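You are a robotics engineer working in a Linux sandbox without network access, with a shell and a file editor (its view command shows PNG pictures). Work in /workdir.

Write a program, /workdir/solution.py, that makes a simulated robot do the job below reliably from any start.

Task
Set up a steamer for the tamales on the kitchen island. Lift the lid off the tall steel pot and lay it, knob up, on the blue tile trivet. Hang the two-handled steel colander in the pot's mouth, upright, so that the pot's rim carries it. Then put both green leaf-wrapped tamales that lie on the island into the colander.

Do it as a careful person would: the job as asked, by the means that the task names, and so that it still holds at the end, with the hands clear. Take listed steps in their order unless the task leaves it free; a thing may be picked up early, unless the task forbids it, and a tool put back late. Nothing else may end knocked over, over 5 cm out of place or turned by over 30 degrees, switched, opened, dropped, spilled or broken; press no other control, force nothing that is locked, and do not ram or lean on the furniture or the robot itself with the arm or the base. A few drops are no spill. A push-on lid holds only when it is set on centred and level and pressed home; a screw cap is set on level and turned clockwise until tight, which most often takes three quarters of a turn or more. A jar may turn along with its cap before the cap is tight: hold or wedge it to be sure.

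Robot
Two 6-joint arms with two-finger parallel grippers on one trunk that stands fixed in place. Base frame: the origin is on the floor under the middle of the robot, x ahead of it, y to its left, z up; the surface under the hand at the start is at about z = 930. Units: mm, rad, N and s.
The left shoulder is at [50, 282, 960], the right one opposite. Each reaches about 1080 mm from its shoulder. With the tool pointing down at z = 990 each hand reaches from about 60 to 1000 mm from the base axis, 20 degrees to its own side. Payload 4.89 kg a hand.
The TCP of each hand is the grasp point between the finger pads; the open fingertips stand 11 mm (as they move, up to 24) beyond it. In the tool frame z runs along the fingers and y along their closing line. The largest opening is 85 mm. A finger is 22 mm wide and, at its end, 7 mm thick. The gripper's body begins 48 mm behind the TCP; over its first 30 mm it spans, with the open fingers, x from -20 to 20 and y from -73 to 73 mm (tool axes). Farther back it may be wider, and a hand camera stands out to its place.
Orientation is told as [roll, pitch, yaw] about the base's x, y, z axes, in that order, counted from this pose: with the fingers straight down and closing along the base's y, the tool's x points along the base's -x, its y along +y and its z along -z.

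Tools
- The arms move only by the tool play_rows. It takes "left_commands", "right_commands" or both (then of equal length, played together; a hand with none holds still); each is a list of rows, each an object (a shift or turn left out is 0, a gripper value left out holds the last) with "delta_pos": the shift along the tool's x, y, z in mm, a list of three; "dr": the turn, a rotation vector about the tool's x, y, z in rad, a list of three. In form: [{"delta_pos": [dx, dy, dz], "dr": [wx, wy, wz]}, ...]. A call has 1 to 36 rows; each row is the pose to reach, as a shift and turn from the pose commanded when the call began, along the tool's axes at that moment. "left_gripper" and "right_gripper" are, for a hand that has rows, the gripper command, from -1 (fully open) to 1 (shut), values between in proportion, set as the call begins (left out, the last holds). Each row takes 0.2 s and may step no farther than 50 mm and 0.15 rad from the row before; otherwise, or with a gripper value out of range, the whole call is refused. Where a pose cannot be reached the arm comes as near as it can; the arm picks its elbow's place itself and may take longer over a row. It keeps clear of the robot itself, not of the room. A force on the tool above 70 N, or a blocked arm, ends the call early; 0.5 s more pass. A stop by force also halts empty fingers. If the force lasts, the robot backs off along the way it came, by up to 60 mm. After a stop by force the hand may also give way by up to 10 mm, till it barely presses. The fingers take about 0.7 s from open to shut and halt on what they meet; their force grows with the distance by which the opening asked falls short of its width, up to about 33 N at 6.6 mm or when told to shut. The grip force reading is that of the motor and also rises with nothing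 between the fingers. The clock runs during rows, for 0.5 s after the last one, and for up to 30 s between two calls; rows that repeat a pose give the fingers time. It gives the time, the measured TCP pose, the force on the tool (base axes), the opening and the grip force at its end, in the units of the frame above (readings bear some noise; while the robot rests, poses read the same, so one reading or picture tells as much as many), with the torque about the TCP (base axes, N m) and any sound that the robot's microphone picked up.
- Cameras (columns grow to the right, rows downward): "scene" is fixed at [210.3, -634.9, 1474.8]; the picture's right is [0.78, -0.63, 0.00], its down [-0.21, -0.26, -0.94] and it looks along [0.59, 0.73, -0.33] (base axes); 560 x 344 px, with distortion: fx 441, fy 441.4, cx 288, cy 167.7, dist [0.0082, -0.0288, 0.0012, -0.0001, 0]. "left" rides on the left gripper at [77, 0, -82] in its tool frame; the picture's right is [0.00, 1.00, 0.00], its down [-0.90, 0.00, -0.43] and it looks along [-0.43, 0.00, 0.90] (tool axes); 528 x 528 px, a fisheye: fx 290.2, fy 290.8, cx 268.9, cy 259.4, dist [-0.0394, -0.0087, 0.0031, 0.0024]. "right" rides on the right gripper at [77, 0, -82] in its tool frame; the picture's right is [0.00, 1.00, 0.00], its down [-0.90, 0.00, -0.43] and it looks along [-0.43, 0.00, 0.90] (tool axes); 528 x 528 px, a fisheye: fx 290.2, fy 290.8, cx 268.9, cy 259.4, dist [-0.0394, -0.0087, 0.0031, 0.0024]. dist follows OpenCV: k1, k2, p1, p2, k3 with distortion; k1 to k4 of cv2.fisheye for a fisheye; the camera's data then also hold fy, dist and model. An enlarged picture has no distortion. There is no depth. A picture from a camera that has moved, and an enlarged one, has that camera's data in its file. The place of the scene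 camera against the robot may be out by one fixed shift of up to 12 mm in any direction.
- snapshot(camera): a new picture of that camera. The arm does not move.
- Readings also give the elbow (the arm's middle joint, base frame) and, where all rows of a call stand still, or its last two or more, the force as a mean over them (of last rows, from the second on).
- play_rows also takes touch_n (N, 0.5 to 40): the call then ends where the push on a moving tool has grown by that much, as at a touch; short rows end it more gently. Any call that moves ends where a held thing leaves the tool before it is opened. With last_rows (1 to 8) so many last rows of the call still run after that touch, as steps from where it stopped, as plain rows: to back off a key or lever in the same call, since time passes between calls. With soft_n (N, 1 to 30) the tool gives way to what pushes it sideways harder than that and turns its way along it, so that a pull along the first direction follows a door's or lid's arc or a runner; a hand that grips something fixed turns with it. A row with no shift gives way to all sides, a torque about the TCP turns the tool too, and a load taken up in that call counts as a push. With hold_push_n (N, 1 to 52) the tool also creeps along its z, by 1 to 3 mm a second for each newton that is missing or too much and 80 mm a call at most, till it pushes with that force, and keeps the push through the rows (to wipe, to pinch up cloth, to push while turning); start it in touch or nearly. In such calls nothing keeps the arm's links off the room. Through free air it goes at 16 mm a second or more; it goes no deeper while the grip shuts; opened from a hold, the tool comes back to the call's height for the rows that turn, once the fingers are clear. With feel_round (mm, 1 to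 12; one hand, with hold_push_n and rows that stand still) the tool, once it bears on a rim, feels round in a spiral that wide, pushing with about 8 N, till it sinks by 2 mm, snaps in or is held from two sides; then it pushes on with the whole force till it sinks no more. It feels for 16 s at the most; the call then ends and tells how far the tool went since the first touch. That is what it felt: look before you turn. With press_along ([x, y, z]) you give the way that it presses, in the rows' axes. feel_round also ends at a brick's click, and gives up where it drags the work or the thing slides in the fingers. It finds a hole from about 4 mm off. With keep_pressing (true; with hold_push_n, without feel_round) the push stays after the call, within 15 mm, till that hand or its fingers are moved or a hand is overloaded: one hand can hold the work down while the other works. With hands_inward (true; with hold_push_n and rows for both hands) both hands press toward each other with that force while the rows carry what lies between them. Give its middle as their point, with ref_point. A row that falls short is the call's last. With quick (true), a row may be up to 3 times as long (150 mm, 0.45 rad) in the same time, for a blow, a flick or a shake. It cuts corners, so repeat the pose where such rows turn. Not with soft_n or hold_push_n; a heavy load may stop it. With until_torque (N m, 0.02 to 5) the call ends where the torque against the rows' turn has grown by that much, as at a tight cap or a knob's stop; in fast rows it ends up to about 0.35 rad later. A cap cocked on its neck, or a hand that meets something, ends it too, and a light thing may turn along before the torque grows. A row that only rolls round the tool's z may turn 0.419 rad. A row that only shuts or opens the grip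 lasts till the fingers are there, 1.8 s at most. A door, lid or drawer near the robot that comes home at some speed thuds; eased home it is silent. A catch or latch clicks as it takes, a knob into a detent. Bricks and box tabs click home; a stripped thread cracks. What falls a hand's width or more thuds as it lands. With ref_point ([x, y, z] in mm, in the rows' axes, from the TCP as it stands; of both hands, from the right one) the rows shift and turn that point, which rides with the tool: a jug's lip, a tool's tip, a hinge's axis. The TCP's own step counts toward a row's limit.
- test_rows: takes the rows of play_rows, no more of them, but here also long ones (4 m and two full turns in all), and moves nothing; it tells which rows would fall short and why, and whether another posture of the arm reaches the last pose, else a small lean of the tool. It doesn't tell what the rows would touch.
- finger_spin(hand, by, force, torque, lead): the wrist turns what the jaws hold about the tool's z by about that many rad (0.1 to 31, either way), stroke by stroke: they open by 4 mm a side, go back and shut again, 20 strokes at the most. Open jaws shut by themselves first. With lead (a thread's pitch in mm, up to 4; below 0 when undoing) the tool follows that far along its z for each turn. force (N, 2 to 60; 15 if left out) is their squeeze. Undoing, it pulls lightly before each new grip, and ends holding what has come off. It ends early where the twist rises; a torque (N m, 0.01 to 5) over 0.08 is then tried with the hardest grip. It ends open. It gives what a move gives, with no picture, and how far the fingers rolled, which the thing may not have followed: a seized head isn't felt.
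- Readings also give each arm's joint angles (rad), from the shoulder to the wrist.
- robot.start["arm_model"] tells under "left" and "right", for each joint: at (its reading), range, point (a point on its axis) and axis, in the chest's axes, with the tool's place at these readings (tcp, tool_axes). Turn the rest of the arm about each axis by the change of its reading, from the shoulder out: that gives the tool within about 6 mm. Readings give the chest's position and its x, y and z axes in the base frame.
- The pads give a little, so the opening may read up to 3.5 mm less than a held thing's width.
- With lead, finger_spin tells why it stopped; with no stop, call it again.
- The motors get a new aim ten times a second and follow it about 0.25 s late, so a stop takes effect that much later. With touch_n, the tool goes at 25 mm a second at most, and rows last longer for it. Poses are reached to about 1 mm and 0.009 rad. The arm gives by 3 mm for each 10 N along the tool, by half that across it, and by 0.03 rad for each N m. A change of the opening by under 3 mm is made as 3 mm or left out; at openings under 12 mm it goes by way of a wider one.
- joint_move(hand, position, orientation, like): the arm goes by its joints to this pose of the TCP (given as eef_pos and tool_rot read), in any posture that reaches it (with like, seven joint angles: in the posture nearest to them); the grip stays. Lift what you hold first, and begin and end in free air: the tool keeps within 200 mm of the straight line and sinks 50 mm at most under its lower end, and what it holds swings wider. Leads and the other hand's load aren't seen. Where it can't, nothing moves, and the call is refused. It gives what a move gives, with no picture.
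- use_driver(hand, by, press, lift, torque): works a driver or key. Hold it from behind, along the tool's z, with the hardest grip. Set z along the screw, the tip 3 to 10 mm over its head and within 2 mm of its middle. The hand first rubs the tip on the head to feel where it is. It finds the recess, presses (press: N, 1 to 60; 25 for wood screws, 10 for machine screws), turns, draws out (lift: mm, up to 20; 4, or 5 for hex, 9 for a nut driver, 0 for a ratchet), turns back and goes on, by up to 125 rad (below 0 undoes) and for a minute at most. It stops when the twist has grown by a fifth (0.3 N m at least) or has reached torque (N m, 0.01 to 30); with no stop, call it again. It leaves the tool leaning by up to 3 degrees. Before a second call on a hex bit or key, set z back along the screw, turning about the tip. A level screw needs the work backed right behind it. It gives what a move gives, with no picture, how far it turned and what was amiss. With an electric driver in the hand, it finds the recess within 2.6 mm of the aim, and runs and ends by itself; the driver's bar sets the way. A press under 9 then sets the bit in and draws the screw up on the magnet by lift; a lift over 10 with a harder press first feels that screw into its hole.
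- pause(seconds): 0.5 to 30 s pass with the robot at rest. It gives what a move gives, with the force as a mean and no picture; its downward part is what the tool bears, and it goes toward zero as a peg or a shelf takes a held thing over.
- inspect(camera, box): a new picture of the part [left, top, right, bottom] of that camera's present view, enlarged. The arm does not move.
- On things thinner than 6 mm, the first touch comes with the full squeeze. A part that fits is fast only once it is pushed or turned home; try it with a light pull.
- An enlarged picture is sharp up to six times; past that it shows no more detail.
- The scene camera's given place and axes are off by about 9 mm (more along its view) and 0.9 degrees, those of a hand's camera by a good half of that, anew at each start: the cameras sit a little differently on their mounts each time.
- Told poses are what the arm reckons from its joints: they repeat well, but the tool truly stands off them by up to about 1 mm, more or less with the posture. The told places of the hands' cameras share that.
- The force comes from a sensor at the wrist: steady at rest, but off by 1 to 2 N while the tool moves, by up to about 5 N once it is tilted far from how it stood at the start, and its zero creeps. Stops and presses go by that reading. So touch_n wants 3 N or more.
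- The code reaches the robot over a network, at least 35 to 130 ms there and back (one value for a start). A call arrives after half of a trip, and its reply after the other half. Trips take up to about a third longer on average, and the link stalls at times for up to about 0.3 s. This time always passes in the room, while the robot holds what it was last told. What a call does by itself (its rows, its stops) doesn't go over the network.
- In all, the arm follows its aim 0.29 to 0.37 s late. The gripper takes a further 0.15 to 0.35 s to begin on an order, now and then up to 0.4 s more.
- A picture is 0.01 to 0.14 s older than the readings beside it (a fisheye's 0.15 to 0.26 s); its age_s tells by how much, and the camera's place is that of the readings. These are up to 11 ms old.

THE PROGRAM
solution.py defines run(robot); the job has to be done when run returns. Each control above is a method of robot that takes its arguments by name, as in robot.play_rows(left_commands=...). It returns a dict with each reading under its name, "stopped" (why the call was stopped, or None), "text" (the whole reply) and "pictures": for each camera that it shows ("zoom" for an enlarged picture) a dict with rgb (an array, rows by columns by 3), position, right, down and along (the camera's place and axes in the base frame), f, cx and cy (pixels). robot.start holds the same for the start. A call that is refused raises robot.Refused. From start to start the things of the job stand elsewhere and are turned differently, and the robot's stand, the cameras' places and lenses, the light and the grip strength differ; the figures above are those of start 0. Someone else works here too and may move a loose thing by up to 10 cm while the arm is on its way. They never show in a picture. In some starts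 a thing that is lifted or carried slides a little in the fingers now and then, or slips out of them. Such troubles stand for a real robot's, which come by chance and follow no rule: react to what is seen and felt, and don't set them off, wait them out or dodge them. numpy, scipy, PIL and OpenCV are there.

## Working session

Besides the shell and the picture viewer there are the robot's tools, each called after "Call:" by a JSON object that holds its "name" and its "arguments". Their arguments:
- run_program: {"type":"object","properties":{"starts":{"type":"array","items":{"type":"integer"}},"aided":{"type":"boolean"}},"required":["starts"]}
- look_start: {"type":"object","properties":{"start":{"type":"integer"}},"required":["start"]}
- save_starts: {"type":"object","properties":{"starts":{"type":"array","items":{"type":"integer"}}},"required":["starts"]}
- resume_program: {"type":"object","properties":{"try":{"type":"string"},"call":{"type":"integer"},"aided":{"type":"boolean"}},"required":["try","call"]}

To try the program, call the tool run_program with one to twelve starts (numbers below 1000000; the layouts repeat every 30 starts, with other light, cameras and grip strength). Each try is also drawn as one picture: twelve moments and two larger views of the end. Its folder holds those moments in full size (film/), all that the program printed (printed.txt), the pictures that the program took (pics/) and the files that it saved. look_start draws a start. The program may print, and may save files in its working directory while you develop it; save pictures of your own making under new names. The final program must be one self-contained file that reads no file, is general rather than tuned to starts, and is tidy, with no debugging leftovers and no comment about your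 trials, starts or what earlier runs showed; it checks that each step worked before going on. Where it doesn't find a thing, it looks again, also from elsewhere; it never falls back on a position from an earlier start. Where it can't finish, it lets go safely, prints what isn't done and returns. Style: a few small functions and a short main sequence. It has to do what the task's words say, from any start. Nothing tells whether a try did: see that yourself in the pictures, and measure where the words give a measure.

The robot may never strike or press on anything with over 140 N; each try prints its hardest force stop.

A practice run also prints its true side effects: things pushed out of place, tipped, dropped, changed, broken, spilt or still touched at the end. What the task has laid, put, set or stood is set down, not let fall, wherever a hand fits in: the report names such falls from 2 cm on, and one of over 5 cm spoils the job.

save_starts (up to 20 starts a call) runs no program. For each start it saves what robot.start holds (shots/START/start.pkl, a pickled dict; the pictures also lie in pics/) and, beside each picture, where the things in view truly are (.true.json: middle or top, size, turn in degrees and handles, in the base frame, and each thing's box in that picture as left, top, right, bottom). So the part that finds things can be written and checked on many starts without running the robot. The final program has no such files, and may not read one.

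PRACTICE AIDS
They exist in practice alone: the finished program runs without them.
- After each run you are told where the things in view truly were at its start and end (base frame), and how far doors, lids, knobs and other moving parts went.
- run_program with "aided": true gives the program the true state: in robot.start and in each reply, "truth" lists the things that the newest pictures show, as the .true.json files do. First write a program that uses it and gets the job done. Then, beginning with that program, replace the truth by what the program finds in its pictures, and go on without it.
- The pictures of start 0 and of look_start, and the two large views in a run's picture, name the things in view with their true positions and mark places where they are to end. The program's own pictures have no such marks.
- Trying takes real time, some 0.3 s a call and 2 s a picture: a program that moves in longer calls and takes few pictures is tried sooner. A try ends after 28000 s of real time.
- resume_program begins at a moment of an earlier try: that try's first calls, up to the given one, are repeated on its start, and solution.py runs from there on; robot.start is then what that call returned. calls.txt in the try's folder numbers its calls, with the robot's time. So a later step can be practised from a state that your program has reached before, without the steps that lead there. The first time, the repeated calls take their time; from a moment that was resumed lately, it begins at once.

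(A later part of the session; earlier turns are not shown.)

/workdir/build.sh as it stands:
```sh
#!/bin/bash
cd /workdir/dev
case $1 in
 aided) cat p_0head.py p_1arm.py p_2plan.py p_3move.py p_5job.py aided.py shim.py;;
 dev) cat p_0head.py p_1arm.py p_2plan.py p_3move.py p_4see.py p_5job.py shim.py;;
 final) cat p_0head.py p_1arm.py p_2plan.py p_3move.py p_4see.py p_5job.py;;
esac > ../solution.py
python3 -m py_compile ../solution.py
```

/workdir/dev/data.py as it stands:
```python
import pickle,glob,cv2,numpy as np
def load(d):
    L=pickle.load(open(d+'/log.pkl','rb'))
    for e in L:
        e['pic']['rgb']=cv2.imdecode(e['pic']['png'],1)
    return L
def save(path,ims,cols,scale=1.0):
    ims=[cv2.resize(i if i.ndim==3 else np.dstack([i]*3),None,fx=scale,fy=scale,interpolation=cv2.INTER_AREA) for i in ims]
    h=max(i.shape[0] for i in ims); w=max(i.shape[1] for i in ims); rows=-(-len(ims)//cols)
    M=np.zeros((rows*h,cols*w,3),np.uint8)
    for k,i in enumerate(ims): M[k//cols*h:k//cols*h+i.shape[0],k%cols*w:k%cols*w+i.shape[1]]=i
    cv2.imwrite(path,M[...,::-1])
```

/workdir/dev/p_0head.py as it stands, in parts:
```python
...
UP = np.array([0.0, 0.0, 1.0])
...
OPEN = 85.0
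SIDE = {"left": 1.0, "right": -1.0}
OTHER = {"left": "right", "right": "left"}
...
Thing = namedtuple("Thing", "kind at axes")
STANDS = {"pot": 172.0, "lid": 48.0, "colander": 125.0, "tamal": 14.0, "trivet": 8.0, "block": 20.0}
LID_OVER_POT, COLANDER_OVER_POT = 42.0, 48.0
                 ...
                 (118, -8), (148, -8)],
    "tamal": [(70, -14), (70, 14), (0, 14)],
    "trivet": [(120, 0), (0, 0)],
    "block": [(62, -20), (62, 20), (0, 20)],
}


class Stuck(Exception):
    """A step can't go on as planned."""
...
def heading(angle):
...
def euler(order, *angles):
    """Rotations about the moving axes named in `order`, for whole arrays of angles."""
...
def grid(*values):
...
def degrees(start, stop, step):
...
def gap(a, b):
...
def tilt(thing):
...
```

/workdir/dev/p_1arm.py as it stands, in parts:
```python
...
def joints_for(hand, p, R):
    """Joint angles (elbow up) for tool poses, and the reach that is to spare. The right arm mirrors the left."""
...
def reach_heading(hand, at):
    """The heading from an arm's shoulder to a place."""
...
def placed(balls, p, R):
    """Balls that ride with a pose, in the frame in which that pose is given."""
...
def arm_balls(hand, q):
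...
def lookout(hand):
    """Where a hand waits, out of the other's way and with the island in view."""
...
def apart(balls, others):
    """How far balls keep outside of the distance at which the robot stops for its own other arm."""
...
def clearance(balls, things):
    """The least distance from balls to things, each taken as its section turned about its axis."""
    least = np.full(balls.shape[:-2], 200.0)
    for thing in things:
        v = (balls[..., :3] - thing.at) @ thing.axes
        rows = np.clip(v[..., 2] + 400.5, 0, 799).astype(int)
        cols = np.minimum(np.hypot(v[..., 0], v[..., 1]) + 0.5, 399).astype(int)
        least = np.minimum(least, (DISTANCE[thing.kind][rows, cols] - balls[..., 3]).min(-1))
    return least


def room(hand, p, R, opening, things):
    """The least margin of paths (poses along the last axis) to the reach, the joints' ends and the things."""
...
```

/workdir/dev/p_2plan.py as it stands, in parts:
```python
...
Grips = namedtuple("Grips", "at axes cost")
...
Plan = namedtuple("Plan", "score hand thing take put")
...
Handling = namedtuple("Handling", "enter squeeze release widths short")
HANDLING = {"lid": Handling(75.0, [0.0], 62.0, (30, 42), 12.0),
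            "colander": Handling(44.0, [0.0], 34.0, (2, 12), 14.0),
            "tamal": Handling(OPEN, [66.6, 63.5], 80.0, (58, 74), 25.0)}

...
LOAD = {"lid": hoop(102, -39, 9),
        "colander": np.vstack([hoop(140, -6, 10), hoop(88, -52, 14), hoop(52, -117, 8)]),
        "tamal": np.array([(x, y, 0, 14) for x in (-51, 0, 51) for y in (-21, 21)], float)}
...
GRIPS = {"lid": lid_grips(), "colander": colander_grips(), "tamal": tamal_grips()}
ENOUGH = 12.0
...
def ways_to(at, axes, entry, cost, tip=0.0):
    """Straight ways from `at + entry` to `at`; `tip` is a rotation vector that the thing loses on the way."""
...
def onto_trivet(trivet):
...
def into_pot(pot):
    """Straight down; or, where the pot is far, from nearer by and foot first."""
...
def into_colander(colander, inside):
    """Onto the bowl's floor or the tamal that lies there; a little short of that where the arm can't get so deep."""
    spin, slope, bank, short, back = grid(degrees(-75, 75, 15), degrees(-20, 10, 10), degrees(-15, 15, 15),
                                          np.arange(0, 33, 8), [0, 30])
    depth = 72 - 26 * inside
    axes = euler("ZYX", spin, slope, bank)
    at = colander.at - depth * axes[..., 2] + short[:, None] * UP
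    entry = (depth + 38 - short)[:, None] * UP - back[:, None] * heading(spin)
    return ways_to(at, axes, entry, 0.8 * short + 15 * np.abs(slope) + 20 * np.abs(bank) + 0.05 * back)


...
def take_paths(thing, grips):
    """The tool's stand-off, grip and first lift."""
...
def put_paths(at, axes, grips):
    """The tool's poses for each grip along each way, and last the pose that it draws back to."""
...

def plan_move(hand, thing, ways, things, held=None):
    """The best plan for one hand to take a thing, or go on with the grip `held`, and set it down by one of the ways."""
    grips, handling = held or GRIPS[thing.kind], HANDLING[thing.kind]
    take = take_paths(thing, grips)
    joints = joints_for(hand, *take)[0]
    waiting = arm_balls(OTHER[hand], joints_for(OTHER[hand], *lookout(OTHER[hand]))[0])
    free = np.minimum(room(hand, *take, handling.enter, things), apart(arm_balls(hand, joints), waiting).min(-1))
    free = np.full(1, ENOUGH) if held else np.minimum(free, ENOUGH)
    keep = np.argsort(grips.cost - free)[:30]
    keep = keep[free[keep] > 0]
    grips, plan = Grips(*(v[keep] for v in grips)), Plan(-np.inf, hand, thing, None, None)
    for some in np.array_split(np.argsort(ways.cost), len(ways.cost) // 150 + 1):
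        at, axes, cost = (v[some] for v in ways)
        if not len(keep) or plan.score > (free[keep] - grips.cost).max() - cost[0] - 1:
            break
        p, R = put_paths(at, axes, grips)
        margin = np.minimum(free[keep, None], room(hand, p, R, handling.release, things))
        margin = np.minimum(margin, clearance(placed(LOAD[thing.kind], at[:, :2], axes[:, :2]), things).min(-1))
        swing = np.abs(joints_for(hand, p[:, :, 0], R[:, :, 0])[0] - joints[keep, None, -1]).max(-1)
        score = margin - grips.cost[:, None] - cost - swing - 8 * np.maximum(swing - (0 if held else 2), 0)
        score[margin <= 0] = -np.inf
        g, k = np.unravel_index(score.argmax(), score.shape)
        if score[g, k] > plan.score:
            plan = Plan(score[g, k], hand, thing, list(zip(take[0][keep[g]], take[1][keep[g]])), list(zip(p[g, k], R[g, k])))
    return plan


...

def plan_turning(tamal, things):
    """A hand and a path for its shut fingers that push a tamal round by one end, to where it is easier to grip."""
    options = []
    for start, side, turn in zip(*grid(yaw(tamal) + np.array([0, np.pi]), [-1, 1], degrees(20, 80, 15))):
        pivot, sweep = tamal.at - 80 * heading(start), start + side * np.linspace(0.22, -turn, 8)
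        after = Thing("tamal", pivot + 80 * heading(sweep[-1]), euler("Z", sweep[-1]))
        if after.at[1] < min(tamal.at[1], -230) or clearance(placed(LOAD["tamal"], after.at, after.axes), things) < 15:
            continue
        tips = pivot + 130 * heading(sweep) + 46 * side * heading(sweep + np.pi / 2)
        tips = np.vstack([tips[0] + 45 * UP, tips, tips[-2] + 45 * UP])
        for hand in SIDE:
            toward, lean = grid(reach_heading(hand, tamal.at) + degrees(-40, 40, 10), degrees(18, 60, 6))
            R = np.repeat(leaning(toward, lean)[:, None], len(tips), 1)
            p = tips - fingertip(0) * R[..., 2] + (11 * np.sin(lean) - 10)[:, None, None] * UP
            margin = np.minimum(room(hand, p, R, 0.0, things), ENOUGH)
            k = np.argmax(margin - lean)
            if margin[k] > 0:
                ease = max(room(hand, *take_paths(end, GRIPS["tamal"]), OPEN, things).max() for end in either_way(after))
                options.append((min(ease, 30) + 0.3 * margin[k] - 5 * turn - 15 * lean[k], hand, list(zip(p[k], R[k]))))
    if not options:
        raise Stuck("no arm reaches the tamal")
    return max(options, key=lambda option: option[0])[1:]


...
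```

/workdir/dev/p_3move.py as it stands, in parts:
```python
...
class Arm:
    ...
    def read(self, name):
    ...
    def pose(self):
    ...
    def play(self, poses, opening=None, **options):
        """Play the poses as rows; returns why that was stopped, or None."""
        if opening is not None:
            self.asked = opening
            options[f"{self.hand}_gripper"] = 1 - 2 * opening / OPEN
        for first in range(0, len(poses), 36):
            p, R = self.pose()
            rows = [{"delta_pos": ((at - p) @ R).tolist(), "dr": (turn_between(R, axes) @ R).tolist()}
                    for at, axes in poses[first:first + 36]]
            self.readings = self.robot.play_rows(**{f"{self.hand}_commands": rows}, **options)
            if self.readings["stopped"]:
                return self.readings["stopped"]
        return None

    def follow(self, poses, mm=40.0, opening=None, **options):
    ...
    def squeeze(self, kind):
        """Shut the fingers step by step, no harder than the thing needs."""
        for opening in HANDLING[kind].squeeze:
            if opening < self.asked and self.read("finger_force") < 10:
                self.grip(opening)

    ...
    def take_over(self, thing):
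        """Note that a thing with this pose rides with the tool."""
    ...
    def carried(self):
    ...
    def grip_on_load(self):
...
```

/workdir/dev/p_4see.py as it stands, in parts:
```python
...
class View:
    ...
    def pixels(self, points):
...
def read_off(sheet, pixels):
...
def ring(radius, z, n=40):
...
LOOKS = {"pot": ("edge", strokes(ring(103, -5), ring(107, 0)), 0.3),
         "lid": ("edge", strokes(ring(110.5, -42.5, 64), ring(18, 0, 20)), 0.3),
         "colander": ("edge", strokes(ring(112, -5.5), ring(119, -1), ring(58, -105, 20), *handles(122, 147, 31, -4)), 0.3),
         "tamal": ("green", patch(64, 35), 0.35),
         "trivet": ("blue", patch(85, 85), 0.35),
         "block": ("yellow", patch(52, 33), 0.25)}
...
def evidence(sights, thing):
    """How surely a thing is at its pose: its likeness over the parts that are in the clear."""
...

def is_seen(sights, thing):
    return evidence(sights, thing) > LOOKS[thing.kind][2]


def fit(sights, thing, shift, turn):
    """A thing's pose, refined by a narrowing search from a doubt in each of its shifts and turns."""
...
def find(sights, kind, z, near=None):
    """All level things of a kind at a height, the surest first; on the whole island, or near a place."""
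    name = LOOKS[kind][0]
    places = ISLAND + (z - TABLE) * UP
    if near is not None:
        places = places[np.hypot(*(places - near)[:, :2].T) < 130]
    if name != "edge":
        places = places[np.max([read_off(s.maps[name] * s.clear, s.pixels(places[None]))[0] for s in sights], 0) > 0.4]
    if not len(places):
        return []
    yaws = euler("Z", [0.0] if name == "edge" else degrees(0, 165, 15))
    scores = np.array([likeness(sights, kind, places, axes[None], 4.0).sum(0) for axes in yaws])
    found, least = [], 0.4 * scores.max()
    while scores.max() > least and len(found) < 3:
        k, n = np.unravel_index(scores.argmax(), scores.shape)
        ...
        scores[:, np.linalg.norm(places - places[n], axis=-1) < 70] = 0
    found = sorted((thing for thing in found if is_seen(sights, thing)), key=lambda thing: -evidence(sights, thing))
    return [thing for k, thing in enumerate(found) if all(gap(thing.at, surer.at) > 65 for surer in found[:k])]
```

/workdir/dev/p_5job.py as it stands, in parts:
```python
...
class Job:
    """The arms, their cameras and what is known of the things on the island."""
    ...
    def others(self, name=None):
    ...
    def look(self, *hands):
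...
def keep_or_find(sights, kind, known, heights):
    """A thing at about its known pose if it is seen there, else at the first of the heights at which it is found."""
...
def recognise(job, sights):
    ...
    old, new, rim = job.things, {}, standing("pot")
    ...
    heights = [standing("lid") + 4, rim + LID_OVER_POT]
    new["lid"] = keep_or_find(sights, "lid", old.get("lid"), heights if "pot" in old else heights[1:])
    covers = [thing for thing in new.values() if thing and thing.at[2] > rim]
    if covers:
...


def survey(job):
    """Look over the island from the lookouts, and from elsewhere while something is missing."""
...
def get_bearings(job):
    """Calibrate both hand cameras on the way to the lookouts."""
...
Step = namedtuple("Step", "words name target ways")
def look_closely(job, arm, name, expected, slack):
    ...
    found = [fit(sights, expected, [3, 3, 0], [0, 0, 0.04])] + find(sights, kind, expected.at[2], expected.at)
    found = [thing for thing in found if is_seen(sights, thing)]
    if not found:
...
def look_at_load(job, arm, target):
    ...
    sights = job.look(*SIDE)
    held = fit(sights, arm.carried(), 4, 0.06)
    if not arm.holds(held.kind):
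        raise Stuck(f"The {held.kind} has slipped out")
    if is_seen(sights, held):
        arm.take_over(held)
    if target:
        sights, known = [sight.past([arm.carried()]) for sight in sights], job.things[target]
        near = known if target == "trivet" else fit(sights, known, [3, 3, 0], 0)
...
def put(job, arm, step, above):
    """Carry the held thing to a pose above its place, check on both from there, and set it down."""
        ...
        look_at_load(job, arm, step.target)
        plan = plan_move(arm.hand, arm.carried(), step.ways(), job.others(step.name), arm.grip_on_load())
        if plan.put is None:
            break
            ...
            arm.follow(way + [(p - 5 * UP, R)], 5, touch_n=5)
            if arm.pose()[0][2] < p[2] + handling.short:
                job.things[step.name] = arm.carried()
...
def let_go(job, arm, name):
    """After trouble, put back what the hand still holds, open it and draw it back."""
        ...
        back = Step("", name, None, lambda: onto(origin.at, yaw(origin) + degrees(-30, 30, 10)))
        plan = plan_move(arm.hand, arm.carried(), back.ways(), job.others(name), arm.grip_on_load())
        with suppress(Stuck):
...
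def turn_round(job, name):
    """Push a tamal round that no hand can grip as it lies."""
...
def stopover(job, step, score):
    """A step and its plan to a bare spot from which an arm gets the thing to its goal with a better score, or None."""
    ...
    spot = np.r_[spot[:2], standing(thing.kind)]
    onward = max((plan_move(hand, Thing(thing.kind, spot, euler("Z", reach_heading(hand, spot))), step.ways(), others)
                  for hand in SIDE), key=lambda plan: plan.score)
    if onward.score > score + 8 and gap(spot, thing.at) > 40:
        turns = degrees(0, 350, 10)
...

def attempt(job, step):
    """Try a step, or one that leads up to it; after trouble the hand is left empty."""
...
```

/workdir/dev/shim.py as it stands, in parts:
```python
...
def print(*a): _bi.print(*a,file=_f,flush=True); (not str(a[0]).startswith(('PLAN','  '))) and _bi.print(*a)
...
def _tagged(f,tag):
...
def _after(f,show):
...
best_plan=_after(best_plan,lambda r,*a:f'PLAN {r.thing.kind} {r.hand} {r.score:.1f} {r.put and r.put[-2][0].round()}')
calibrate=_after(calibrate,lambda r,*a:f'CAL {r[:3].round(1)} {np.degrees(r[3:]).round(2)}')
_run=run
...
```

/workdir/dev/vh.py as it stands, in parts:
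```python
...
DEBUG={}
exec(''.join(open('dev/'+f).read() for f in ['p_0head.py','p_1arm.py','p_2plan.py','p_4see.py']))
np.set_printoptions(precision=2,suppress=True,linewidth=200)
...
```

```bash
cd /workdir && python3 - <<'E'
import re
def sub(f,a,b):
    s=open('dev/'+f).read(); assert s.count(a)==1,(f,a,s.count(a)); open('dev/'+f,'w').write(s.replace(a,b))
sub('p_0head.py','''    "tamal": [(70, -14), (70, 14), (0, 14)],
    "trivet": [(120, 0), (0, 0)],
    "block": [(62, -20), (62, 20), (0, 20)],
}
''','''    "tamal": [(41, -14), (41, 14), (0, 14)],
    "trivet": [(120, 0), (0, 0)],
    "block": [(62, -20), (62, 20), (0, 20)],
}
STRETCH = {"tamal": 32.0}
''')
sub('p_1arm.py','''each taken as its section turned about its axis."""''','''each taken as its section turned about its axis and stretched."""''')
sub('p_1arm.py','''        cols = np.minimum(np.hypot(v[..., 0], v[..., 1]) + 0.5, 399).astype(int)
''','''        along = np.maximum(np.abs(v[..., 0]) - STRETCH.get(thing.kind, 0), 0)
        cols = np.minimum(np.hypot(along, v[..., 1]) + 0.5, 399).astype(int)
''')
sub('p_2plan.py','Handling(OPEN, [66.6, 63.5], 80.0, (58, 74), 25.0)','Handling(OPEN, [66.6, 63.5, 60.4], 80.0, (58, 74), 40.0)')
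sub('p_2plan.py','(30, 42), 12.0)','(30, 42), 20.0)')
sub('p_3move.py','self.read("finger_force") < 10','self.read("finger_force") < 8')
sub('p_2plan.py','''    spin, slope, bank, short, back = grid(degrees(-75, 75, 15), degrees(-20, 10, 10), degrees(-15, 15, 15),
                                          np.arange(0, 33, 8), [0, 30])
    depth = 72 - 26 * inside
    axes = euler("ZYX", spin, slope, bank)
    at = colander.at - depth * axes[..., 2] + short[:, None] * UP
    entry = (depth + 38 - short)[:, None] * UP - back[:, None] * heading(spin)
    return ways_to(at, axes, entry, 0.8 * short + 15 * np.abs(slope) + 20 * np.abs(bank) + 0.05 * back)
''','''    spin, slope, bank, short, ahead, back = grid(degrees(-75, 75, 15), degrees(-20, 20, 10), degrees(-20, 20, 10),
                                                 np.arange(0, 37, 6), [-10, 0, 10], [0, 30])
    depth = 72 - 26 * inside - short
    at = colander.at - depth[:, None] * UP + ahead[:, None] * heading(spin)
    entry = (depth + 38)[:, None] * UP - back[:, None] * heading(spin)
    cost = 0.7 * short + 15 * np.abs(slope) + 20 * np.abs(bank) + 0.3 * np.abs(ahead) + 0.05 * back
    return ways_to(at, euler("ZYX", spin, slope, bank), entry, cost)
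''')
s=open('dev/p_2plan.py').read()
a=s.index('def plan_move'); b=s.index('def plan_turning')
s=s[:a]+'''def plan_move(hand, thing, grips, ways, things):
    """The best plan for one hand to take a thing by one of the grips and set it down by one of the ways.

    A single grip is one that the hand has already.
    """
    handling, held = HANDLING[thing.kind], len(grips.cost) == 1
    take = take_paths(thing, grips)
    joints = joints_for(hand, *take)[0]
    waiting = arm_balls(OTHER[hand], joints_for(OTHER[hand], *lookout(OTHER[hand]))[0])
    free = np.minimum(room(hand, *take, handling.enter, things), apart(arm_balls(hand, joints), waiting).min(-1))
    free = np.full(1, ENOUGH) if held else np.minimum(free, ENOUGH)
    keep = np.argsort(grips.cost - free)[:30]
    keep = keep[free[keep] > 0]
    grips, plan = Grips(*(v[keep] for v in grips)), Plan(-np.inf, hand, thing, None, None)
    sample = np.unique(np.geomspace(1, len(ways.cost), 100000 if held else 5000).astype(int)) - 1
    for some in np.array_split(np.argsort(ways.cost)[sample], len(sample) // 150 + 1):
        at, axes, cost = (v[some] for v in ways)
        if not len(keep) or plan.score > (free[keep] - grips.cost).max() - cost[0] - 1:
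            break
        p, R = put_paths(at, axes, grips)
        margin = np.minimum(free[keep, None], room(hand, p, R, handling.release, things))
        margin = np.minimum(margin, clearance(placed(LOAD[thing.kind], at[:, :2], axes[:, :2]), things).min(-1))
        swing = np.abs(joints_for(hand, p[:, :, 0], R[:, :, 0])[0] - joints[keep, None, -1]).max(-1)
        score = margin - grips.cost[:, None] - cost - swing - 8 * np.maximum(swing - (0 if held else 2), 0)
        score[margin <= 0] = -np.inf
        g, k = np.unravel_index(score.argmax(), score.shape)
        if score[g, k] > plan.score:
            plan = Plan(score[g, k], hand, thing, list(zip(take[0][keep[g]], take[1][keep[g]])), list(zip(p[g, k], R[g, k])))
    return plan


def either_way(thing):
    return [thing, thing._replace(axes=thing.axes * [-1, -1, 1])] if thing.kind == "tamal" else [thing]


def best_plan(thing, ways, things, setbacks):
    """The best plan of either hand. After setbacks other grips get a chance, and so does the other hand."""
    grips, tries = GRIPS[thing.kind], sum(setbacks.values())
    grips = grips._replace(cost=grips.cost + 3 * tries * np.random.default_rng(tries).random(len(grips.cost)))
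    plans = (plan_move(hand, end, grips, ways, things) for hand in SIDE for end in either_way(thing))
    return max(plans, key=lambda plan: plan.score - 5 * setbacks[plan.hand] ** 2)


'''+s[b:]
open('dev/p_2plan.py','w').write(s)
E
cat > /tmp/t3.py <<'E'
exec(open('dev/vh.py').read())
from collections import Counter
for pos in [(880,50),(934,32),(965,15),(1005,82),(963,-39),(958,82),(990,0)]:
  for cy in (-2.4,1.2):
    col=Thing('colander',np.array([*pos,1150.]),euler('Z',cy)); pot=Thing('pot',np.array([*pos,1102.]),np.eye(3))
    t0=time.time(); tam=Thing('tamal',np.array([600,0,944.]),euler('Z',-0.6 if pos[1]>0 else 0.6))
    ways=into_colander(col,0); P=best_plan(tam,ways,[col,pot],Counter()); t1=time.time()
    if not P.put: print(pos,'none'); continue
    g,R=P.take[1]; load=Thing('tamal',(P.thing.at-g)@R,R.T@P.thing.axes)
    out=[]
    for sl in (0,10):
        at=load.at+sl*(-UP@R); G=Grips(-(at@load.axes)[None],load.axes.T[None],np.zeros(1)); p,Ra=P.put[0]
        Q=plan_move(P.hand,Thing('tamal',p+Ra@at,Ra@load.axes),G,ways,[col,pot])
        out.append(f'held{sl} {Q.score:.1f} '+(f'depth {1150-(Q.put[-2][0]+Q.put[-2][1]@at)[2]:.0f} move {np.linalg.norm(Q.put[0][0]-p):.0f}' if Q.put else ''))
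    print(pos,P.hand,f'{P.score:.1f} depth {1150-(P.put[-2][0]+P.put[-2][1]@load.at)[2]:.0f} t{t1-t0:.1f}',out,f't{time.time()-t1:.1f}')
E
python3 /tmp/t3.py
```

```text
(880, 50) left 4.7 depth 72 t1.3 ['held0 7.4 depth 72 move 0', 'held10 7.8 depth 72 move 32'] t0.0
(880, 50) left 4.7 depth 72 t1.2 ['held0 7.4 depth 72 move 0', 'held10 7.8 depth 72 move 32'] t0.0
(934, 32) left -1.4 depth 72 t1.4 ['held0 -0.4 depth 72 move 0', 'held10 -1.7 depth 66 move 14'] t0.1
(934, 32) left -1.4 depth 72 t1.4 ['held0 -0.4 depth 72 move 0', 'held10 -1.7 depth 66 move 14'] t0.1
(965, 15) left -30.0 depth 42 t1.4 ['held0 -19.0 depth 48 move 10', 'held10 -12.6 depth 60 move 15'] t0.3
(965, 15) left -30.0 depth 42 t1.4 ['held0 -19.0 depth 48 move 10', 'held10 -12.6 depth 60 move 15'] t0.3
(1005, 82) left -34.1 depth 36 t1.0 ['held0 -27.7 depth 42 move 2', 'held10 -25.3 depth 48 move 10'] t0.3
(1005, 82) left -34.1 depth 36 t1.1 ['held0 -27.7 depth 42 move 2', 'held10 -25.3 depth 48 move 10'] t0.3
(963, -39) right -21.1 depth 54 t1.5 ['held0 -13.7 depth 60 move 0', 'held10 -7.7 depth 66 move 10'] t0.2
(963, -39) right -21.1 depth 54 t1.5 ['held0 -13.7 depth 60 move 0', 'held10 -7.7 depth 66 move 10'] t0.2
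(958, 82) left -4.6 depth 72 t1.2 ['held0 -4.2 depth 72 move 0', 'held10 -2.5 depth 66 move 14'] t0.1
(958, 82) left -4.6 depth 72 t1.3 ['held0 -4.2 depth 72 move 0', 'held10 -2.5 depth 66 move 14'] t0.1
(990, 0) none
(990, 0) none
```

```bash
cd /workdir && python3 - <<'E'
def sub(f,a,b):
    s=open('dev/'+f).read(); assert s.count(a)==1,(f,a,s.count(a)); open('dev/'+f,'w').write(s.replace(a,b))
sub('p_2plan.py','''degrees(-20, 20, 10), degrees(-20, 20, 10),
                                                 np.arange(0, 37, 6), [-10, 0, 10], [0, 30])''','''degrees(-20, 30, 10), degrees(-20, 20, 10),
                                                 np.arange(0, 37, 6), [-30, -15, 0, 10], [0, 30, 55])''')
sub('p_2plan.py','100000 if held else 5000','10 ** 6 if held else 20000')
sub('p_2plan.py','0.3 * np.abs(ahead)','0.4 * np.abs(ahead)')
E
sed -i 's/for cy in (-2.4,1.2)/for cy in (-2.4,)/; s/(990,0)\]/(990,0),(1010,0),(1030,0)]/' /tmp/t3.py
python3 - <<'E'
s=open('/tmp/t3.py').read()
s=s.replace("    print(pos,P.hand,","    p,Ra=P.put[-2]; A=Ra@load.axes; print('   spin,slope,bank',Rotation.from_matrix(A).as_euler('ZYX',degrees=True).round(),'off',(p+Ra@load.at-col.at).round(),'back',(P.put[0][0]-p).round(),'lean',np.degrees(np.arccos(-R[2,2])).round())\n    print(pos,P.hand,")
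open('/tmp/t3.py','w').write(s)
E
python3 /tmp/t3.py
```

```text
   spin,slope,bank [-30.   0.   0.] off [  0.   0. -72.] back [  0.   0. 110.] lean 26.0
(880, 50) left 4.7 depth 72 t1.3 ['held0 7.4 depth 72 move 0', 'held10 7.8 depth 72 move 32'] t0.0
   spin,slope,bank [-30.   0.   0.] off [  0.   0. -72.] back [-48.  28. 110.] lean 26.0
(934, 32) left 1.9 depth 72 t2.7 ['held0 3.4 depth 72 move 0', 'held10 2.0 depth 72 move 10'] t0.0
   spin,slope,bank [-30. -10.  -0.] off [  9.  -5. -60.] back [-48.  28.  98.] lean 26.0
(965, 15) left -16.1 depth 60 t4.4 ['held0 -15.0 depth 60 move 0', 'held10 -8.7 depth 72 move 10'] t0.3
   spin,slope,bank [-30.   0.   0.] off [  0.   0. -48.] back [-48.  28.  86.] lean 38.0
(1005, 82) left -26.4 depth 48 t3.5 ['held0 -19.6 depth 48 move 0', 'held10 -11.3 depth 60 move 10'] t0.5
   spin,slope,bank [ 30. -10.   0.] off [  0.   0. -72.] back [-48. -28. 110.] lean 20.0
(963, -39) right -5.8 depth 72 t3.8 ['held0 -5.5 depth 72 move 0', 'held10 -4.2 depth 72 move 10'] t0.1
   spin,slope,bank [-30.   0.   0.] off [  0.   0. -72.] back [-48.  28. 110.] lean 26.0
(958, 82) left 1.2 depth 72 t2.8 ['held0 1.6 depth 72 move 0', 'held10 -1.3 depth 72 move 10'] t0.1
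   spin,slope,bank [30. 10. 10.] off [-26. -15. -36.] back [-26. -15.  74.] lean 50.0
(990, 0) right -51.0 depth 36 t4.1 ['held0 -38.5 depth 36 move 2', 'held10 -31.1 depth 36 move 40'] t0.9
(1010, 0) none
(1030, 0) none
```

```bash
cd /workdir && sed -i 's/\[-30, -15, 0, 10\], \[0, 30, 55\])/[-30, -15, 0, 10], [0, 40, 55, 70])/' dev/p_2plan.py && python3 /tmp/t3.py
```

```text
   spin,slope,bank [-30.   0.   0.] off [  0.   0. -72.] back [-35.  20. 110.] lean 20.0
(880, 50) left 5.1 depth 72 t1.4 ['held0 9.0 depth 72 move 0', 'held10 9.5 depth 72 move 10'] t0.0
   spin,slope,bank [-30.   0.   0.] off [  0.   0. -72.] back [-48.  28. 110.] lean 26.0
(934, 32) left 1.9 depth 72 t2.8 ['held0 3.4 depth 72 move 0', 'held10 2.0 depth 72 move 10'] t0.1
   spin,slope,bank [-45.   0.  10.] off [  0.  -0. -60.] back [-39.  39.  98.] lean 32.0
(965, 15) left -16.5 depth 60 t4.7 ['held0 -15.2 depth 60 move 0', 'held10 -8.8 depth 66 move 10'] t0.4
   spin,slope,bank [-45. -10.  10.] off [  0.   0. -48.] back [-39.  39.  86.] lean 26.0
(1005, 82) left -26.8 depth 48 t3.4 ['held0 -25.7 depth 48 move 0', 'held10 -26.8 depth 48 move 23'] t0.7
   spin,slope,bank [ 30. -10.   0.] off [  0.   0. -72.] back [-48. -28. 110.] lean 20.0
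(963, -39) right -5.8 depth 72 t3.9 ['held0 -5.5 depth 72 move 0', 'held10 -4.2 depth 72 move 10'] t0.1
   spin,slope,bank [-30.   0.   0.] off [  0.   0. -72.] back [-48.  28. 110.] lean 26.0
(958, 82) left 1.2 depth 72 t3.1 ['held0 1.6 depth 72 move 0', 'held10 -1.3 depth 72 move 10'] t0.1
   spin,slope,bank [ 0. 10. -0.] off [-30.  -0. -36.] back [-70.   0.  74.] lean 50.0
(990, 0) left -44.6 depth 36 t4.2 ['held0 -41.7 depth 36 move 15', 'held10 -33.7 depth 42 move 62'] t1.3
(1010, 0) none
(1030, 0) none
```

```bash
cd /workdir && python3 - <<'E'
def sub(f,a,b):
    s=open('dev/'+f).read(); assert s.count(a)==1,(f,a,s.count(a)); open('dev/'+f,'w').write(s.replace(a,b))
sub('p_3move.py','''            self.readings = self.robot.play_rows(**{f"{self.hand}_commands": rows}, **options)
''','''            try:
                self.readings = self.robot.play_rows(**{f"{self.hand}_commands": rows}, **options)
            except self.robot.Refused as refusal:
                return f"refused ({refusal})"
''')
sub('p_4see.py','''def is_seen(sights, thing):
    return evidence(sights, thing) > LOOKS[thing.kind][2]
''','''def is_seen(sights, thing, expected=False):
    """Whether the pictures show a thing; less will do where it is expected."""
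    return evidence(sights, thing) > LOOKS[thing.kind][2] * (0.65 if expected else 1)
''')
sub('p_4see.py','''    found = sorted((thing for thing in found if is_seen(sights, thing)), key=lambda thing: -evidence(sights, thing))
''','''    found = [thing for thing in found if is_seen(sights, thing, near is not None)]
    found.sort(key=lambda thing: -evidence(sights, thing))
''')
sub('p_4see.py','ring(18, 0, 20)), 0.3)','ring(18, 0, 28)), 0.3)')
s=open('dev/p_5job.py').read()
s=s.replace('''    new["lid"] = keep_or_find(sights, "lid", old.get("lid"), heights if "pot" in old else heights[1:])
''','''    if new["colander"] and new["colander"].at[2] > rim:
        heights = heights[:1]
    elif "pot" not in old:
        heights = heights[1:]
    new["lid"] = keep_or_find(sights, "lid", old.get("lid"), heights)
''')
s=s.replace("found = [thing for thing in found if is_seen(sights, thing)]","found = [thing for thing in found if is_seen(sights, thing, True)]")
s=s.replace("held = fit(sights, arm.carried(), 4, 0.06)","held = fit(sights, arm.carried(), [2, 2, 4], 0.04)")
s=s.replace('''    if is_seen(sights, held):
        arm.take_over(held)
''','''    if is_seen(sights, held):
        arm.take_over(held)
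    arm.squeeze(held.kind)
''')
s=s.replace('''        plan = plan_move(arm.hand, arm.carried(), step.ways(), job.others(step.name), arm.grip_on_load())
''','''        ways = step.ways()
        plan = plan_move(arm.hand, arm.carried(), arm.grip_on_load(), ways, job.others(step.name))
''')
s=s.replace("if arm.pose()[0][2] < p[2] + handling.short:","if arm.carried().at[2] < ways.at[:, -1, 2].min() + handling.short:")
s=s.replace("plan_move(arm.hand, arm.carried(), back.ways(), job.others(name), arm.grip_on_load())","plan_move(arm.hand, arm.carried(), arm.grip_on_load(), back.ways(), job.others(name))")
s=s.replace('''    onward = max((plan_move(hand, Thing(thing.kind, spot, euler("Z", reach_heading(hand, spot))), step.ways(), others)
                  for hand in SIDE), key=lambda plan: plan.score)
''','''    onward = max((plan_move(hand, Thing(thing.kind, spot, euler("Z", reach_heading(hand, spot))), GRIPS[thing.kind],
                            step.ways(), others) for hand in SIDE), key=lambda plan: plan.score)
''')
a=s.index('def attempt'); 
s=s[:a]+'''def sees_tamal_inside(job, arm):
    """Whether a hand is over the colander and its camera shows leaf green in the bowl."""
    bowl, sight = job.things["colander"].at, job.look(arm.hand)[0]
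    green = read_off(sight.maps["green"], sight.pixels(bowl + ring(25, -55)[None])).mean()
    return gap(arm.pose()[0], bowl) < 170 and green > 0.25


def attempt(job, step):
    """Try a step, or one that leads up to it; after trouble the hand is left empty."""
    if not {step.name, step.target} <= set(job.things):
        raise Stuck(f"Something is missing to {step.words}")
    thing = job.things[step.name]
    plan = best_plan(thing, step.ways(), job.others(step.name), job.setbacks)
    step, plan = (plan.score < 0 and stopover(job, step, plan.score)) or (step, plan)
    if not plan.put and thing.kind == "tamal":
        return turn_round(job, step.name)
    if not plan.put:
        raise Stuck(f"No arm can {step.words}")
    arm = job.arms[plan.hand]
    try:
        take(job, step.name, plan)
        put(job, arm, step, plan.put[0])
        job.setbacks.clear()
    except Stuck as trouble:
        print(f"{trouble}.")
        job.setbacks[arm.hand] += 1
        let_go(job, arm, step.name)
    if step.target == "colander" and sees_tamal_inside(job, arm):
        job.laid_in += 1


def rests_on(job, name, base, height, most_tilt):
    thing, base = job.things.get(name), job.things.get(base)
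    return thing and base and np.linalg.norm(thing.at - base.at - height * UP) < 20 and tilt(thing) < most_tilt


def steps_left(job):
    """What is still to do, in its order. After a setback the other tamal gets its turn."""
    steps, loose = [], sum(thing.kind == "tamal" for thing in job.things.values())
    if not rests_on(job, "lid", "trivet", STANDS["lid"], 0.15):
        steps.append(Step("lay the lid on the trivet", "lid", "trivet", lambda: onto_trivet(job.things["trivet"])))
    if not rests_on(job, "colander", "pot", COLANDER_OVER_POT, 0.14):
        steps.append(Step("hang the colander in the pot", "colander", "pot", lambda: into_pot(job.things["pot"])))
    tamal = f"tamal {sum(job.setbacks.values()) % max(loose, 1)}"
    return steps + [Step("put a tamal into the colander", tamal, "colander",
                         lambda: into_colander(job.things["colander"], job.laid_in))] * (2 - job.laid_in)


def run(robot):
    job = Job(robot)
    with suppress(Stuck):
        get_bearings(job)
    for rounds_left in range(20, -1, -1):
        try:
            survey(job)
            steps = steps_left(job)
            if not steps or not rounds_left or sum(job.setbacks.values()) > 6:
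                break
            attempt(job, steps[0])
        except Stuck as trouble:
            print(f"{trouble}.")
            job.setbacks["both"] += 1
    for step in steps_left(job):
        print("Not done:", step.words)
'''
open('dev/p_5job.py','w').write(s)
sub('shim.py',"calibrate=_after(","sees_tamal_inside=_after(_tagged(sees_tamal_inside,lambda *a:'inside'),lambda r,*a:f'INSIDE {r}')\ncalibrate=_after(")
E
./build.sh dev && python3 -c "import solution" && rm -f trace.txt
```

```text
(no output)
```

Call:
{"name": "run_program", "arguments": {"starts": [2,45,5,0,7,12], "aided": true}}

```text
start 2: the program ran to its end; ended at 257 s after 139 calls; force stops 0; side effects: none; picture: runs/013_start2/film.png
truly, at the start (base frame, mm): stock pot lid middle [878.0, -12.0, 1123.0], turned 108.0 degrees; tile trivet middle [806.0, 311.0, 934.0], turned 115.0 degrees; colander middle [516.0, 24.0, 992.0], turned 13.0 degrees; stock pot middle [878.0, -12.0, 1016.0], turned 108.0 degrees; leaf-wrapped tamal middle [546.0, -298.0, 944.0], turned 100.0 degrees; leaf-wrapped tamal middle [788.0, -363.0, 944.0], turned -5.0 degrees; block of cheese middle [530.0, 294.0, 950.0]
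truly, at the end (base frame, mm): stock pot lid middle [803.0, 308.0, 965.0], turned 80.0 degrees; tile trivet middle [806.0, 311.0, 934.0], turned 115.0 degrees; colander middle [877.0, -13.0, 1087.0], turned 73.0 degrees; stock pot middle [878.0, -12.0, 1016.0], turned 109.0 degrees; leaf-wrapped tamal middle [877.0, -18.0, 1079.0], turned 151.0 degrees; leaf-wrapped tamal middle [881.0, -8.0, 1106.0], turned 34.0 degrees
The colander is not where it was.

start 45: the program ran to its end; ended at 370 s after 199 calls; force stops 0; side effects: tamal broken; picture: runs/013_start45/film.png
truly, at the start (base frame, mm): stock pot lid middle [965.0, 15.0, 1123.0], turned -8.0 degrees; tile trivet middle [677.0, 239.0, 934.0], turned 83.0 degrees; colander middle [490.0, -27.0, 992.0], turned -92.0 degrees; stock pot middle [965.0, 15.0, 1016.0], turned -8.0 degrees; leaf-wrapped tamal middle [430.0, -347.0, 944.0], turned 3.0 degrees; leaf-wrapped tamal middle [992.0, -348.0, 944.0], turned -125.0 degrees; block of cheese middle [530.0, 237.0, 950.0]
truly, at the end (base frame, mm): stock pot lid middle [675.0, 237.0, 965.0], turned 38.0 degrees; tile trivet middle [677.0, 239.0, 934.0], turned 83.0 degrees; colander middle [966.0, 15.0, 1087.0], turned -130.0 degrees; stock pot middle [965.0, 15.0, 1016.0], turned -8.0 degrees; leaf-wrapped tamal middle [971.0, 14.0, 1106.0], turned -28.0 degrees; leaf-wrapped tamal middle [963.0, 15.0, 1079.0], turned -29.0 degrees
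The tamal is not where it was.

start 5: the program ran to its end; ended at 240 s after 131 calls; force stops 0; side effects: tamal broken; picture: runs/013_start5/film.png
truly, at the start (base frame, mm): stock pot lid middle [778.0, 0.0, 1123.0], turned -1.0 degrees; tile trivet middle [837.0, 351.0, 934.0], turned -122.0 degrees; colander middle [480.0, 20.0, 992.0], turned 90.0 degrees; stock pot middle [778.0, 0.0, 1016.0], turned -1.0 degrees; leaf-wrapped tamal middle [485.0, -302.0, 944.0], turned -72.0 degrees; leaf-wrapped tamal middle [710.0, -251.0, 944.0], turned -17.0 degrees
truly, at the end (base frame, mm): stock pot lid middle [833.0, 352.0, 965.0], turned 37.0 degrees; tile trivet middle [837.0, 351.0, 934.0], turned -122.0 degrees; colander middle [777.0, 1.0, 1087.0], turned 109.0 degrees; stock pot middle [778.0, 0.0, 1016.0], turned -1.0 degrees; leaf-wrapped tamal middle [775.0, -1.0, 1079.0], turned -42.0 degrees; leaf-wrapped tamal middle [779.0, -2.0, 1107.0], turned 1.0 degrees

start 0: the program ran to its end; ended at 298 s after 164 calls; force stops 0; side effects: none; picture: runs/013_start0/film.png
truly, at the start (base frame, mm): stock pot lid middle [935.0, 117.0, 1123.0], turned 151.0 degrees; tile trivet middle [959.0, 465.0, 934.0], turned -104.0 degrees; colander middle [567.0, 242.0, 992.0], turned -93.0 degrees; stock pot middle [935.0, 117.0, 1016.0], turned 151.0 degrees; leaf-wrapped tamal middle [688.0, -66.0, 944.0], turned -102.0 degrees; leaf-wrapped tamal middle [963.0, -205.0, 944.0], turned 55.0 degrees
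truly, at the end (base frame, mm): stock pot lid middle [957.0, 467.0, 965.0], turned 152.0 degrees; tile trivet middle [959.0, 465.0, 934.0], turned -104.0 degrees; colander middle [935.0, 118.0, 1087.0], turned -59.0 degrees; stock pot middle [935.0, 117.0, 1016.0], turned 151.0 degrees; leaf-wrapped tamal middle [929.0, 116.0, 1106.0], turned 152.0 degrees
The tamal is not where it was.

start 7: the program ran to its end; ended at 286 s after 158 calls; force stops 0; side effects: none; picture: runs/013_start7/film.png
truly, at the start (base frame, mm): stock pot lid middle [799.0, 100.0, 1123.0], turned 90.0 degrees; tile trivet middle [918.0, 402.0, 934.0], turned -162.0 degrees; colander middle [501.0, 153.0, 992.0], turned 95.0 degrees; stock pot middle [799.0, 100.0, 1016.0], turned 90.0 degrees; leaf-wrapped tamal middle [437.0, -180.0, 944.0], turned 68.0 degrees; leaf-wrapped tamal middle [995.0, 18.0, 944.0], turned 45.0 degrees
truly, at the end (base frame, mm): stock pot lid middle [917.0, 404.0, 965.0], turned 126.0 degrees; tile trivet middle [918.0, 402.0, 934.0], turned -162.0 degrees; colander middle [797.0, 100.0, 1087.0], turned 58.0 degrees; stock pot middle [799.0, 100.0, 1016.0], turned 90.0 degrees; leaf-wrapped tamal middle [796.0, 94.0, 1079.0], turned 137.0 degrees; leaf-wrapped tamal middle [798.0, 98.0, 1107.0], turned 151.0 degrees; block of cheese middle [499.0, 420.0, 950.0]

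start 12: the program ran to its end; ended at 292 s after 146 calls; force stops 0; side effects: none; picture: runs/013_start12/film.png
truly, at the start (base frame, mm): stock pot lid middle [1005.0, 82.0, 1123.0], turned -178.0 degrees; tile trivet middle [850.0, 365.0, 934.0], turned 90.0 degrees; colander middle [552.0, 83.0, 992.0], turned 110.0 degrees; stock pot middle [1005.0, 82.0, 1016.0], turned -178.0 degrees; leaf-wrapped tamal middle [619.0, -166.0, 944.0], turned 168.0 degrees; leaf-wrapped tamal middle [856.0, -204.0, 944.0], turned 145.0 degrees
truly, at the end (base frame, mm): stock pot lid middle [849.0, 362.0, 965.0], turned 162.0 degrees; tile trivet middle [850.0, 365.0, 934.0], turned 90.0 degrees; colander middle [1006.0, 82.0, 1087.0], turned 68.0 degrees; stock pot middle [1005.0, 82.0, 1016.0], turned -178.0 degrees; leaf-wrapped tamal middle [1003.0, 85.0, 1101.0], turned -179.0 degrees; leaf-wrapped tamal middle [1016.0, 76.0, 1076.0], turned 148.0 degrees
The tamal is not where it was.
```

```bash
cd /workdir && cat > dev/grips.py <<'E'
import pickle,sys,numpy as np
for d in sys.argv[1:]:
    C=pickle.load(open(d+'/calls.pkl','rb')); print('==',d)
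    for h in ('left','right'):
        out=None
        for c in C:
            g=c['kw'].get(h+'_gripper'); a=None if g is None else (1-g)*42.5
            if a is not None and abs(a-66.6)<.5: out=[f'{h[0]}{c["n"]}']
            if out is not None and c['fresh']:
                if a is not None and a>70: print('  ',' '.join(out)); out=None; continue
                w,f=c['now'][h+'_width'],c['now'][h+'_finger_force']
                out.append((f'<{a:.0f}>' if a is not None else '')+f'{w:.1f}/{f:.0f}')
E
python3 dev/grips.py runs/013*; python3 dev/grips.py runs/010* runs/008_start1 runs/008_start7 | cut -c1-200; python3 dev/events.py runs/013*
```

```text
== runs/013_start0
   l74 <67>67.2/5 67.2/5 <64>66.0/9 66.0/9 66.0/8 66.0/8 66.0/8 66.0/8 <60>63.2/9 63.2/10 63.2/9 62.8/12
   l143 <67>67.6/5 67.6/5 <64>65.6/10 65.6/10 65.6/9 65.6/9 65.6/10 65.6/10 65.6/10 65.6/10
   r116 <67>67.2/4 67.2/4 <64>65.6/10 65.6/10 65.6/10 65.6/10 65.6/10 65.6/10 65.6/10 65.6/10
== runs/013_start12
   l89 <67>67.7/2 67.7/2 <64>65.7/7 65.7/7 <60>64.4/11 64.4/12 64.4/11 64.4/10 64.4/11 64.4/11 64.4/11 64.4/11
   l121 <67>76.9/0 67.3/3 67.3/3 <64>65.7/6 65.7/6 <60>63.7/9 63.7/10 63.4/9 63.4/10 63.4/10 63.4/10 63.4/9 63.4/10
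== runs/013_start2
   l87 <67>66.9/0 67.3/0 <64>64.4/4 64.4/4 <60>62.9/10 62.9/10 62.3/9 62.3/9 62.3/9 62.3/9 62.3/9 62.3/9
   r118 <67>69.5/11 69.5/11 68.8/7 <64>67.3/14 67.3/14 67.3/14 67.3/14 67.3/14 67.3/14 66.9/11
== runs/013_start45
   l145 <67>67.1/0 67.1/1 <64>64.5/4 64.5/4 <60>62.7/10 62.7/10 62.5/10 62.5/9 62.5/9 62.5/9 62.5/9 62.5/9
   l176 <67>67.1/0 67.5/0 <64>62.0/6 62.0/6 <60>62.0/6 62.0/6 61.6/6 61.6/6 61.6/6 61.6/6 61.6/7 61.6/7
   r74 <67>67.1/4 67.1/4 <64>65.6/9 65.6/9 65.6/8 65.1/8 65.1/8 65.1/8 <60>63.6/13 63.6/12 63.6/13 63.6/12
   r116 <67>67.5/0 67.1/0 <64>64.5/4 64.5/4 <60>62.5/9 62.5/9 62.5/9 62.5/9 62.5/9 62.5/9 62.5/9 62.5/9
== runs/013_start5
   l76 <67>66.7/4 66.7/4 <64>65.1/9 65.1/9 65.1/9 65.1/9 65.1/9 65.1/9 65.1/9 65.1/8
   r106 <67>65.9/21 67.1/0 67.1/0 <64>62.8/3 62.8/3 <60>61.6/6 61.6/6 62.0/5 62.0/5 62.0/4 62.0/5 62.0/5 62.0/6
== runs/013_start7
   l74 <67>68.3/16 67.7/2 67.7/2 <64>65.7/8 65.7/8 65.7/8 <60>63.7/12 63.7/12 63.7/11 63.7/12 63.7/12 63.7/12 63.7/12
   l135 <67>67.3/4 67.3/4 <64>66.0/7 66.0/8 <60>64.4/16 64.4/15 64.0/14 64.0/14 64.0/14 64.0/14 64.0/14 64.0/14
   r106 <67>68.0/4 68.0/4 <64>66.0/7 66.0/8 66.0/8 <60>64.4/14 64.4/13 64.4/14 64.4/14 64.4/14 64.4/13 64.4/14
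== runs/010_start10
== runs/010_start13
== runs/010_start17
== runs/010_start18
== runs/008_start1
== runs/008_start7
== runs/013_start0
  79 150.2 in hand ed tamal [-6.  0. 12.] tilt 0->0 z 1171.0
  88 166.4 MOVED ed tamal [ 940  120 1084]->[ 938  118 1078] tilt 4 near 32 washeld True
  98 186.4 MOVED ed tamal [ 963 -205  944]->[ 973 -147  944] tilt 0 near 107 washeld False
  99 187.5 MOVED ed tamal [ 973 -147  944]->[ 975 -135  944] tilt 0 near 116 washeld False
  154 285.8 in hand ed tamal [-3. -0.  6.] tilt 6->7 z 1109.0
== runs/013_start12
  59 109.0 MOVED colander [1007   83 1093]->[1006   83 1087] tilt 1 near 116 washeld True
  69 142.7 MOVED ed tamal [ 614 -165  944]->[ 543 -156  944] tilt 0 near 78 washeld False
  89 184.6 stopped in row 4 (left hand): the held thing left the tool; the comman {}
  103 210.8 MOVED ed tamal [1007   74 1091]->[1011   78 1079] tilt 7 near 26 washeld True
  121 248.2 stopped in row 4 (left hand): the held thing left the tool; the comman {}
  135 272.6 in hand ed tamal [ 28.   8. -83.] tilt 8->14 z 1078.0
  136 274.4 MOVED ed tamal [1011   80 1109]->[1003   85 1101] tilt 15 near 16 washeld True
== runs/013_start2
  42 81.6 MOVED colander [516  24 992]->[535 -27 992] tilt 0 near 200 washeld False
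  87 171.5 stopped in row 4 (left hand): the held thing left the tool; the comman {}
== runs/013_start45
  27 54.2 in hand  pot lid [-5. -1.  1.] tilt 1->2 z 1010.0
  79 153.4 in hand ed tamal [-3.  0.  5.] tilt 0->1 z 988.0
  96 190.5 MOVED ed tamal [580 -42 944]->[626  21 944] tilt 0 near 106 washeld False
  97 191.5 MOVED ed tamal [626  21 944]->[632  29 944] tilt 0 near 113 washeld False
  116 225.2 stopped in row 4 (right hand): the held thing left the tool; the comma {}
  159 305.0 MOVED ed tamal [ 961   14 1087]->[ 963   15 1079] tilt 2 near 24 washeld True
  176 333.1 stopped in row 4 (left hand): the held thing left the tool; the comman {}
  178 336.6 stopped in row 4 (left hand): the held thing left the tool; the comman {}
  182 342.4 in hand ed tamal [-4. -0.  6.] tilt 0->0 z 965.0
== runs/013_start5
  28 60.7 in hand  pot lid [-6.  2.  4.] tilt 0->5 z 1009.0
  106 197.4 stopped in row 4 (right hand): the held thing left the tool; the comma {}
  113 207.0 in hand ed tamal [-5. -0. 11.] tilt 0->1 z 961.0
== runs/013_start7
  74 143.0 stopped in row 4 (left hand): the held thing left the tool; the comman {}
  106 199.7 stopped in row 4 (right hand): the held thing left the tool; the comma {}
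  110 206.1 in hand ed tamal [-6.  0.  3.] tilt 0->7 z 965.0
  113 215.4 in hand ed tamal [-5. -0.  8.] tilt 7->12 z 977.0
```

```bash
cd /workdir && cat > solution.py <<'E'
def run(robot):
    h='right'
    def call(op,n,move=True):
        rows=[{"delta_pos":[0,0,(-0.3 if move else 0)*(k+1)/n]} for k in range(n)]
        kw={} if op is None else {h+'_gripper':1-2*op/85}
        r=robot.play_rows(**{h+'_commands':rows},**kw); return r
    def s(r,t0): return f"{r['clock']-t0:.1f}s {r[h+'_width']}/{r[h+'_finger_force']}"+(' STOP' if r['stopped'] else '')
    robot.play_rows(right_commands=[{"delta_pos":[0,0,-30]},{"delta_pos":[0,0,-60]}])
    for a,b in ((85,66.6),(72.8,69.7),(85,73)):
        for n in (1,2,3,4,5,6):
            call(a,4,False); t0=robot.pause(seconds=1.5)['clock']
            r=call(b,n); r2=robot.pause(seconds=.5); r3=robot.pause(seconds=.5)
            print(a,b,n,s(r,t0),s(r2,t0),s(r3,t0))
E
python3 - <<'E'
import pickle
C=pickle.load(open('/workdir/runs/013_start5/calls.pkl','rb'))
for c in C[102:114]: print(c['n'],c['name'],c['kw'],c['now']['clock'],c['now']['right_eef_pos'],c['now']['right_width'],c['now']['right_finger_force'],c['now']['right_wrist_force'])
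E
sed -n 104,108p runs/013_start5/calls.txt | cut -c1-200
```

```text
102 play_rows {} 191.2 [697.1, -247.2, 992.8] 85.0 0.0 [0.0, 0.6, 0.1]
103 play_rows {'touch_n': 6} 193.8 [708.0, -250.4, 952.4] 85.0 0.1 [0.3, 0.3, 0.5]
104 pause {'seconds': 0.5} 194.8 [707.9, -250.4, 952.6] 85.0 0.1 [0.3, 0.4, 0.4]
105 snapshot {'camera': 'right'} 194.8 [707.9, -250.4, 952.6] 85.0 0.1 [0.3, 0.4, 0.4]
106 play_rows {'right_gripper': -0.5670588235294116} 197.4 [707.8, -250.3, 952.9] 65.9 21.2 [1.0, 0.4, -0.4]
107 play_rows {} 198.9 [708.3, -250.3, 952.9] 67.1 0.0 [0.0, 0.2, 0.3]
108 play_rows {} 199.8 [708.3, -250.3, 952.9] 67.1 0.0 [0.2, 0.5, 0.3]
109 play_rows {'right_gripper': -0.49411764705882355} 201.3 [708.3, -250.3, 953.1] 62.8 3.1 [-0.1, 0.7, 1.0]
110 play_rows {} 202.2 [708.3, -250.3, 953.1] 62.8 3.2 [0.3, 0.7, 1.1]
111 play_rows {'right_gripper': -0.42117647058823526} 203.9 [708.2, -250.2, 953.2] 61.6 6.0 [0.5, 0.7, 1.0]
112 play_rows {} 204.8 [708.2, -250.2, 953.2] 61.6 5.6 [0.3, 0.3, 1.0]
113 play_rows {} 207.0 [697.9, -250.5, 982.1] 62.0 5.3 [0.2, 0.8, -1.8]
104 194.8 s pause
105 194.8 s snapshot
106 197.4 s play_rows
107 198.9 s play_rows
108 199.8 s play_rows
```

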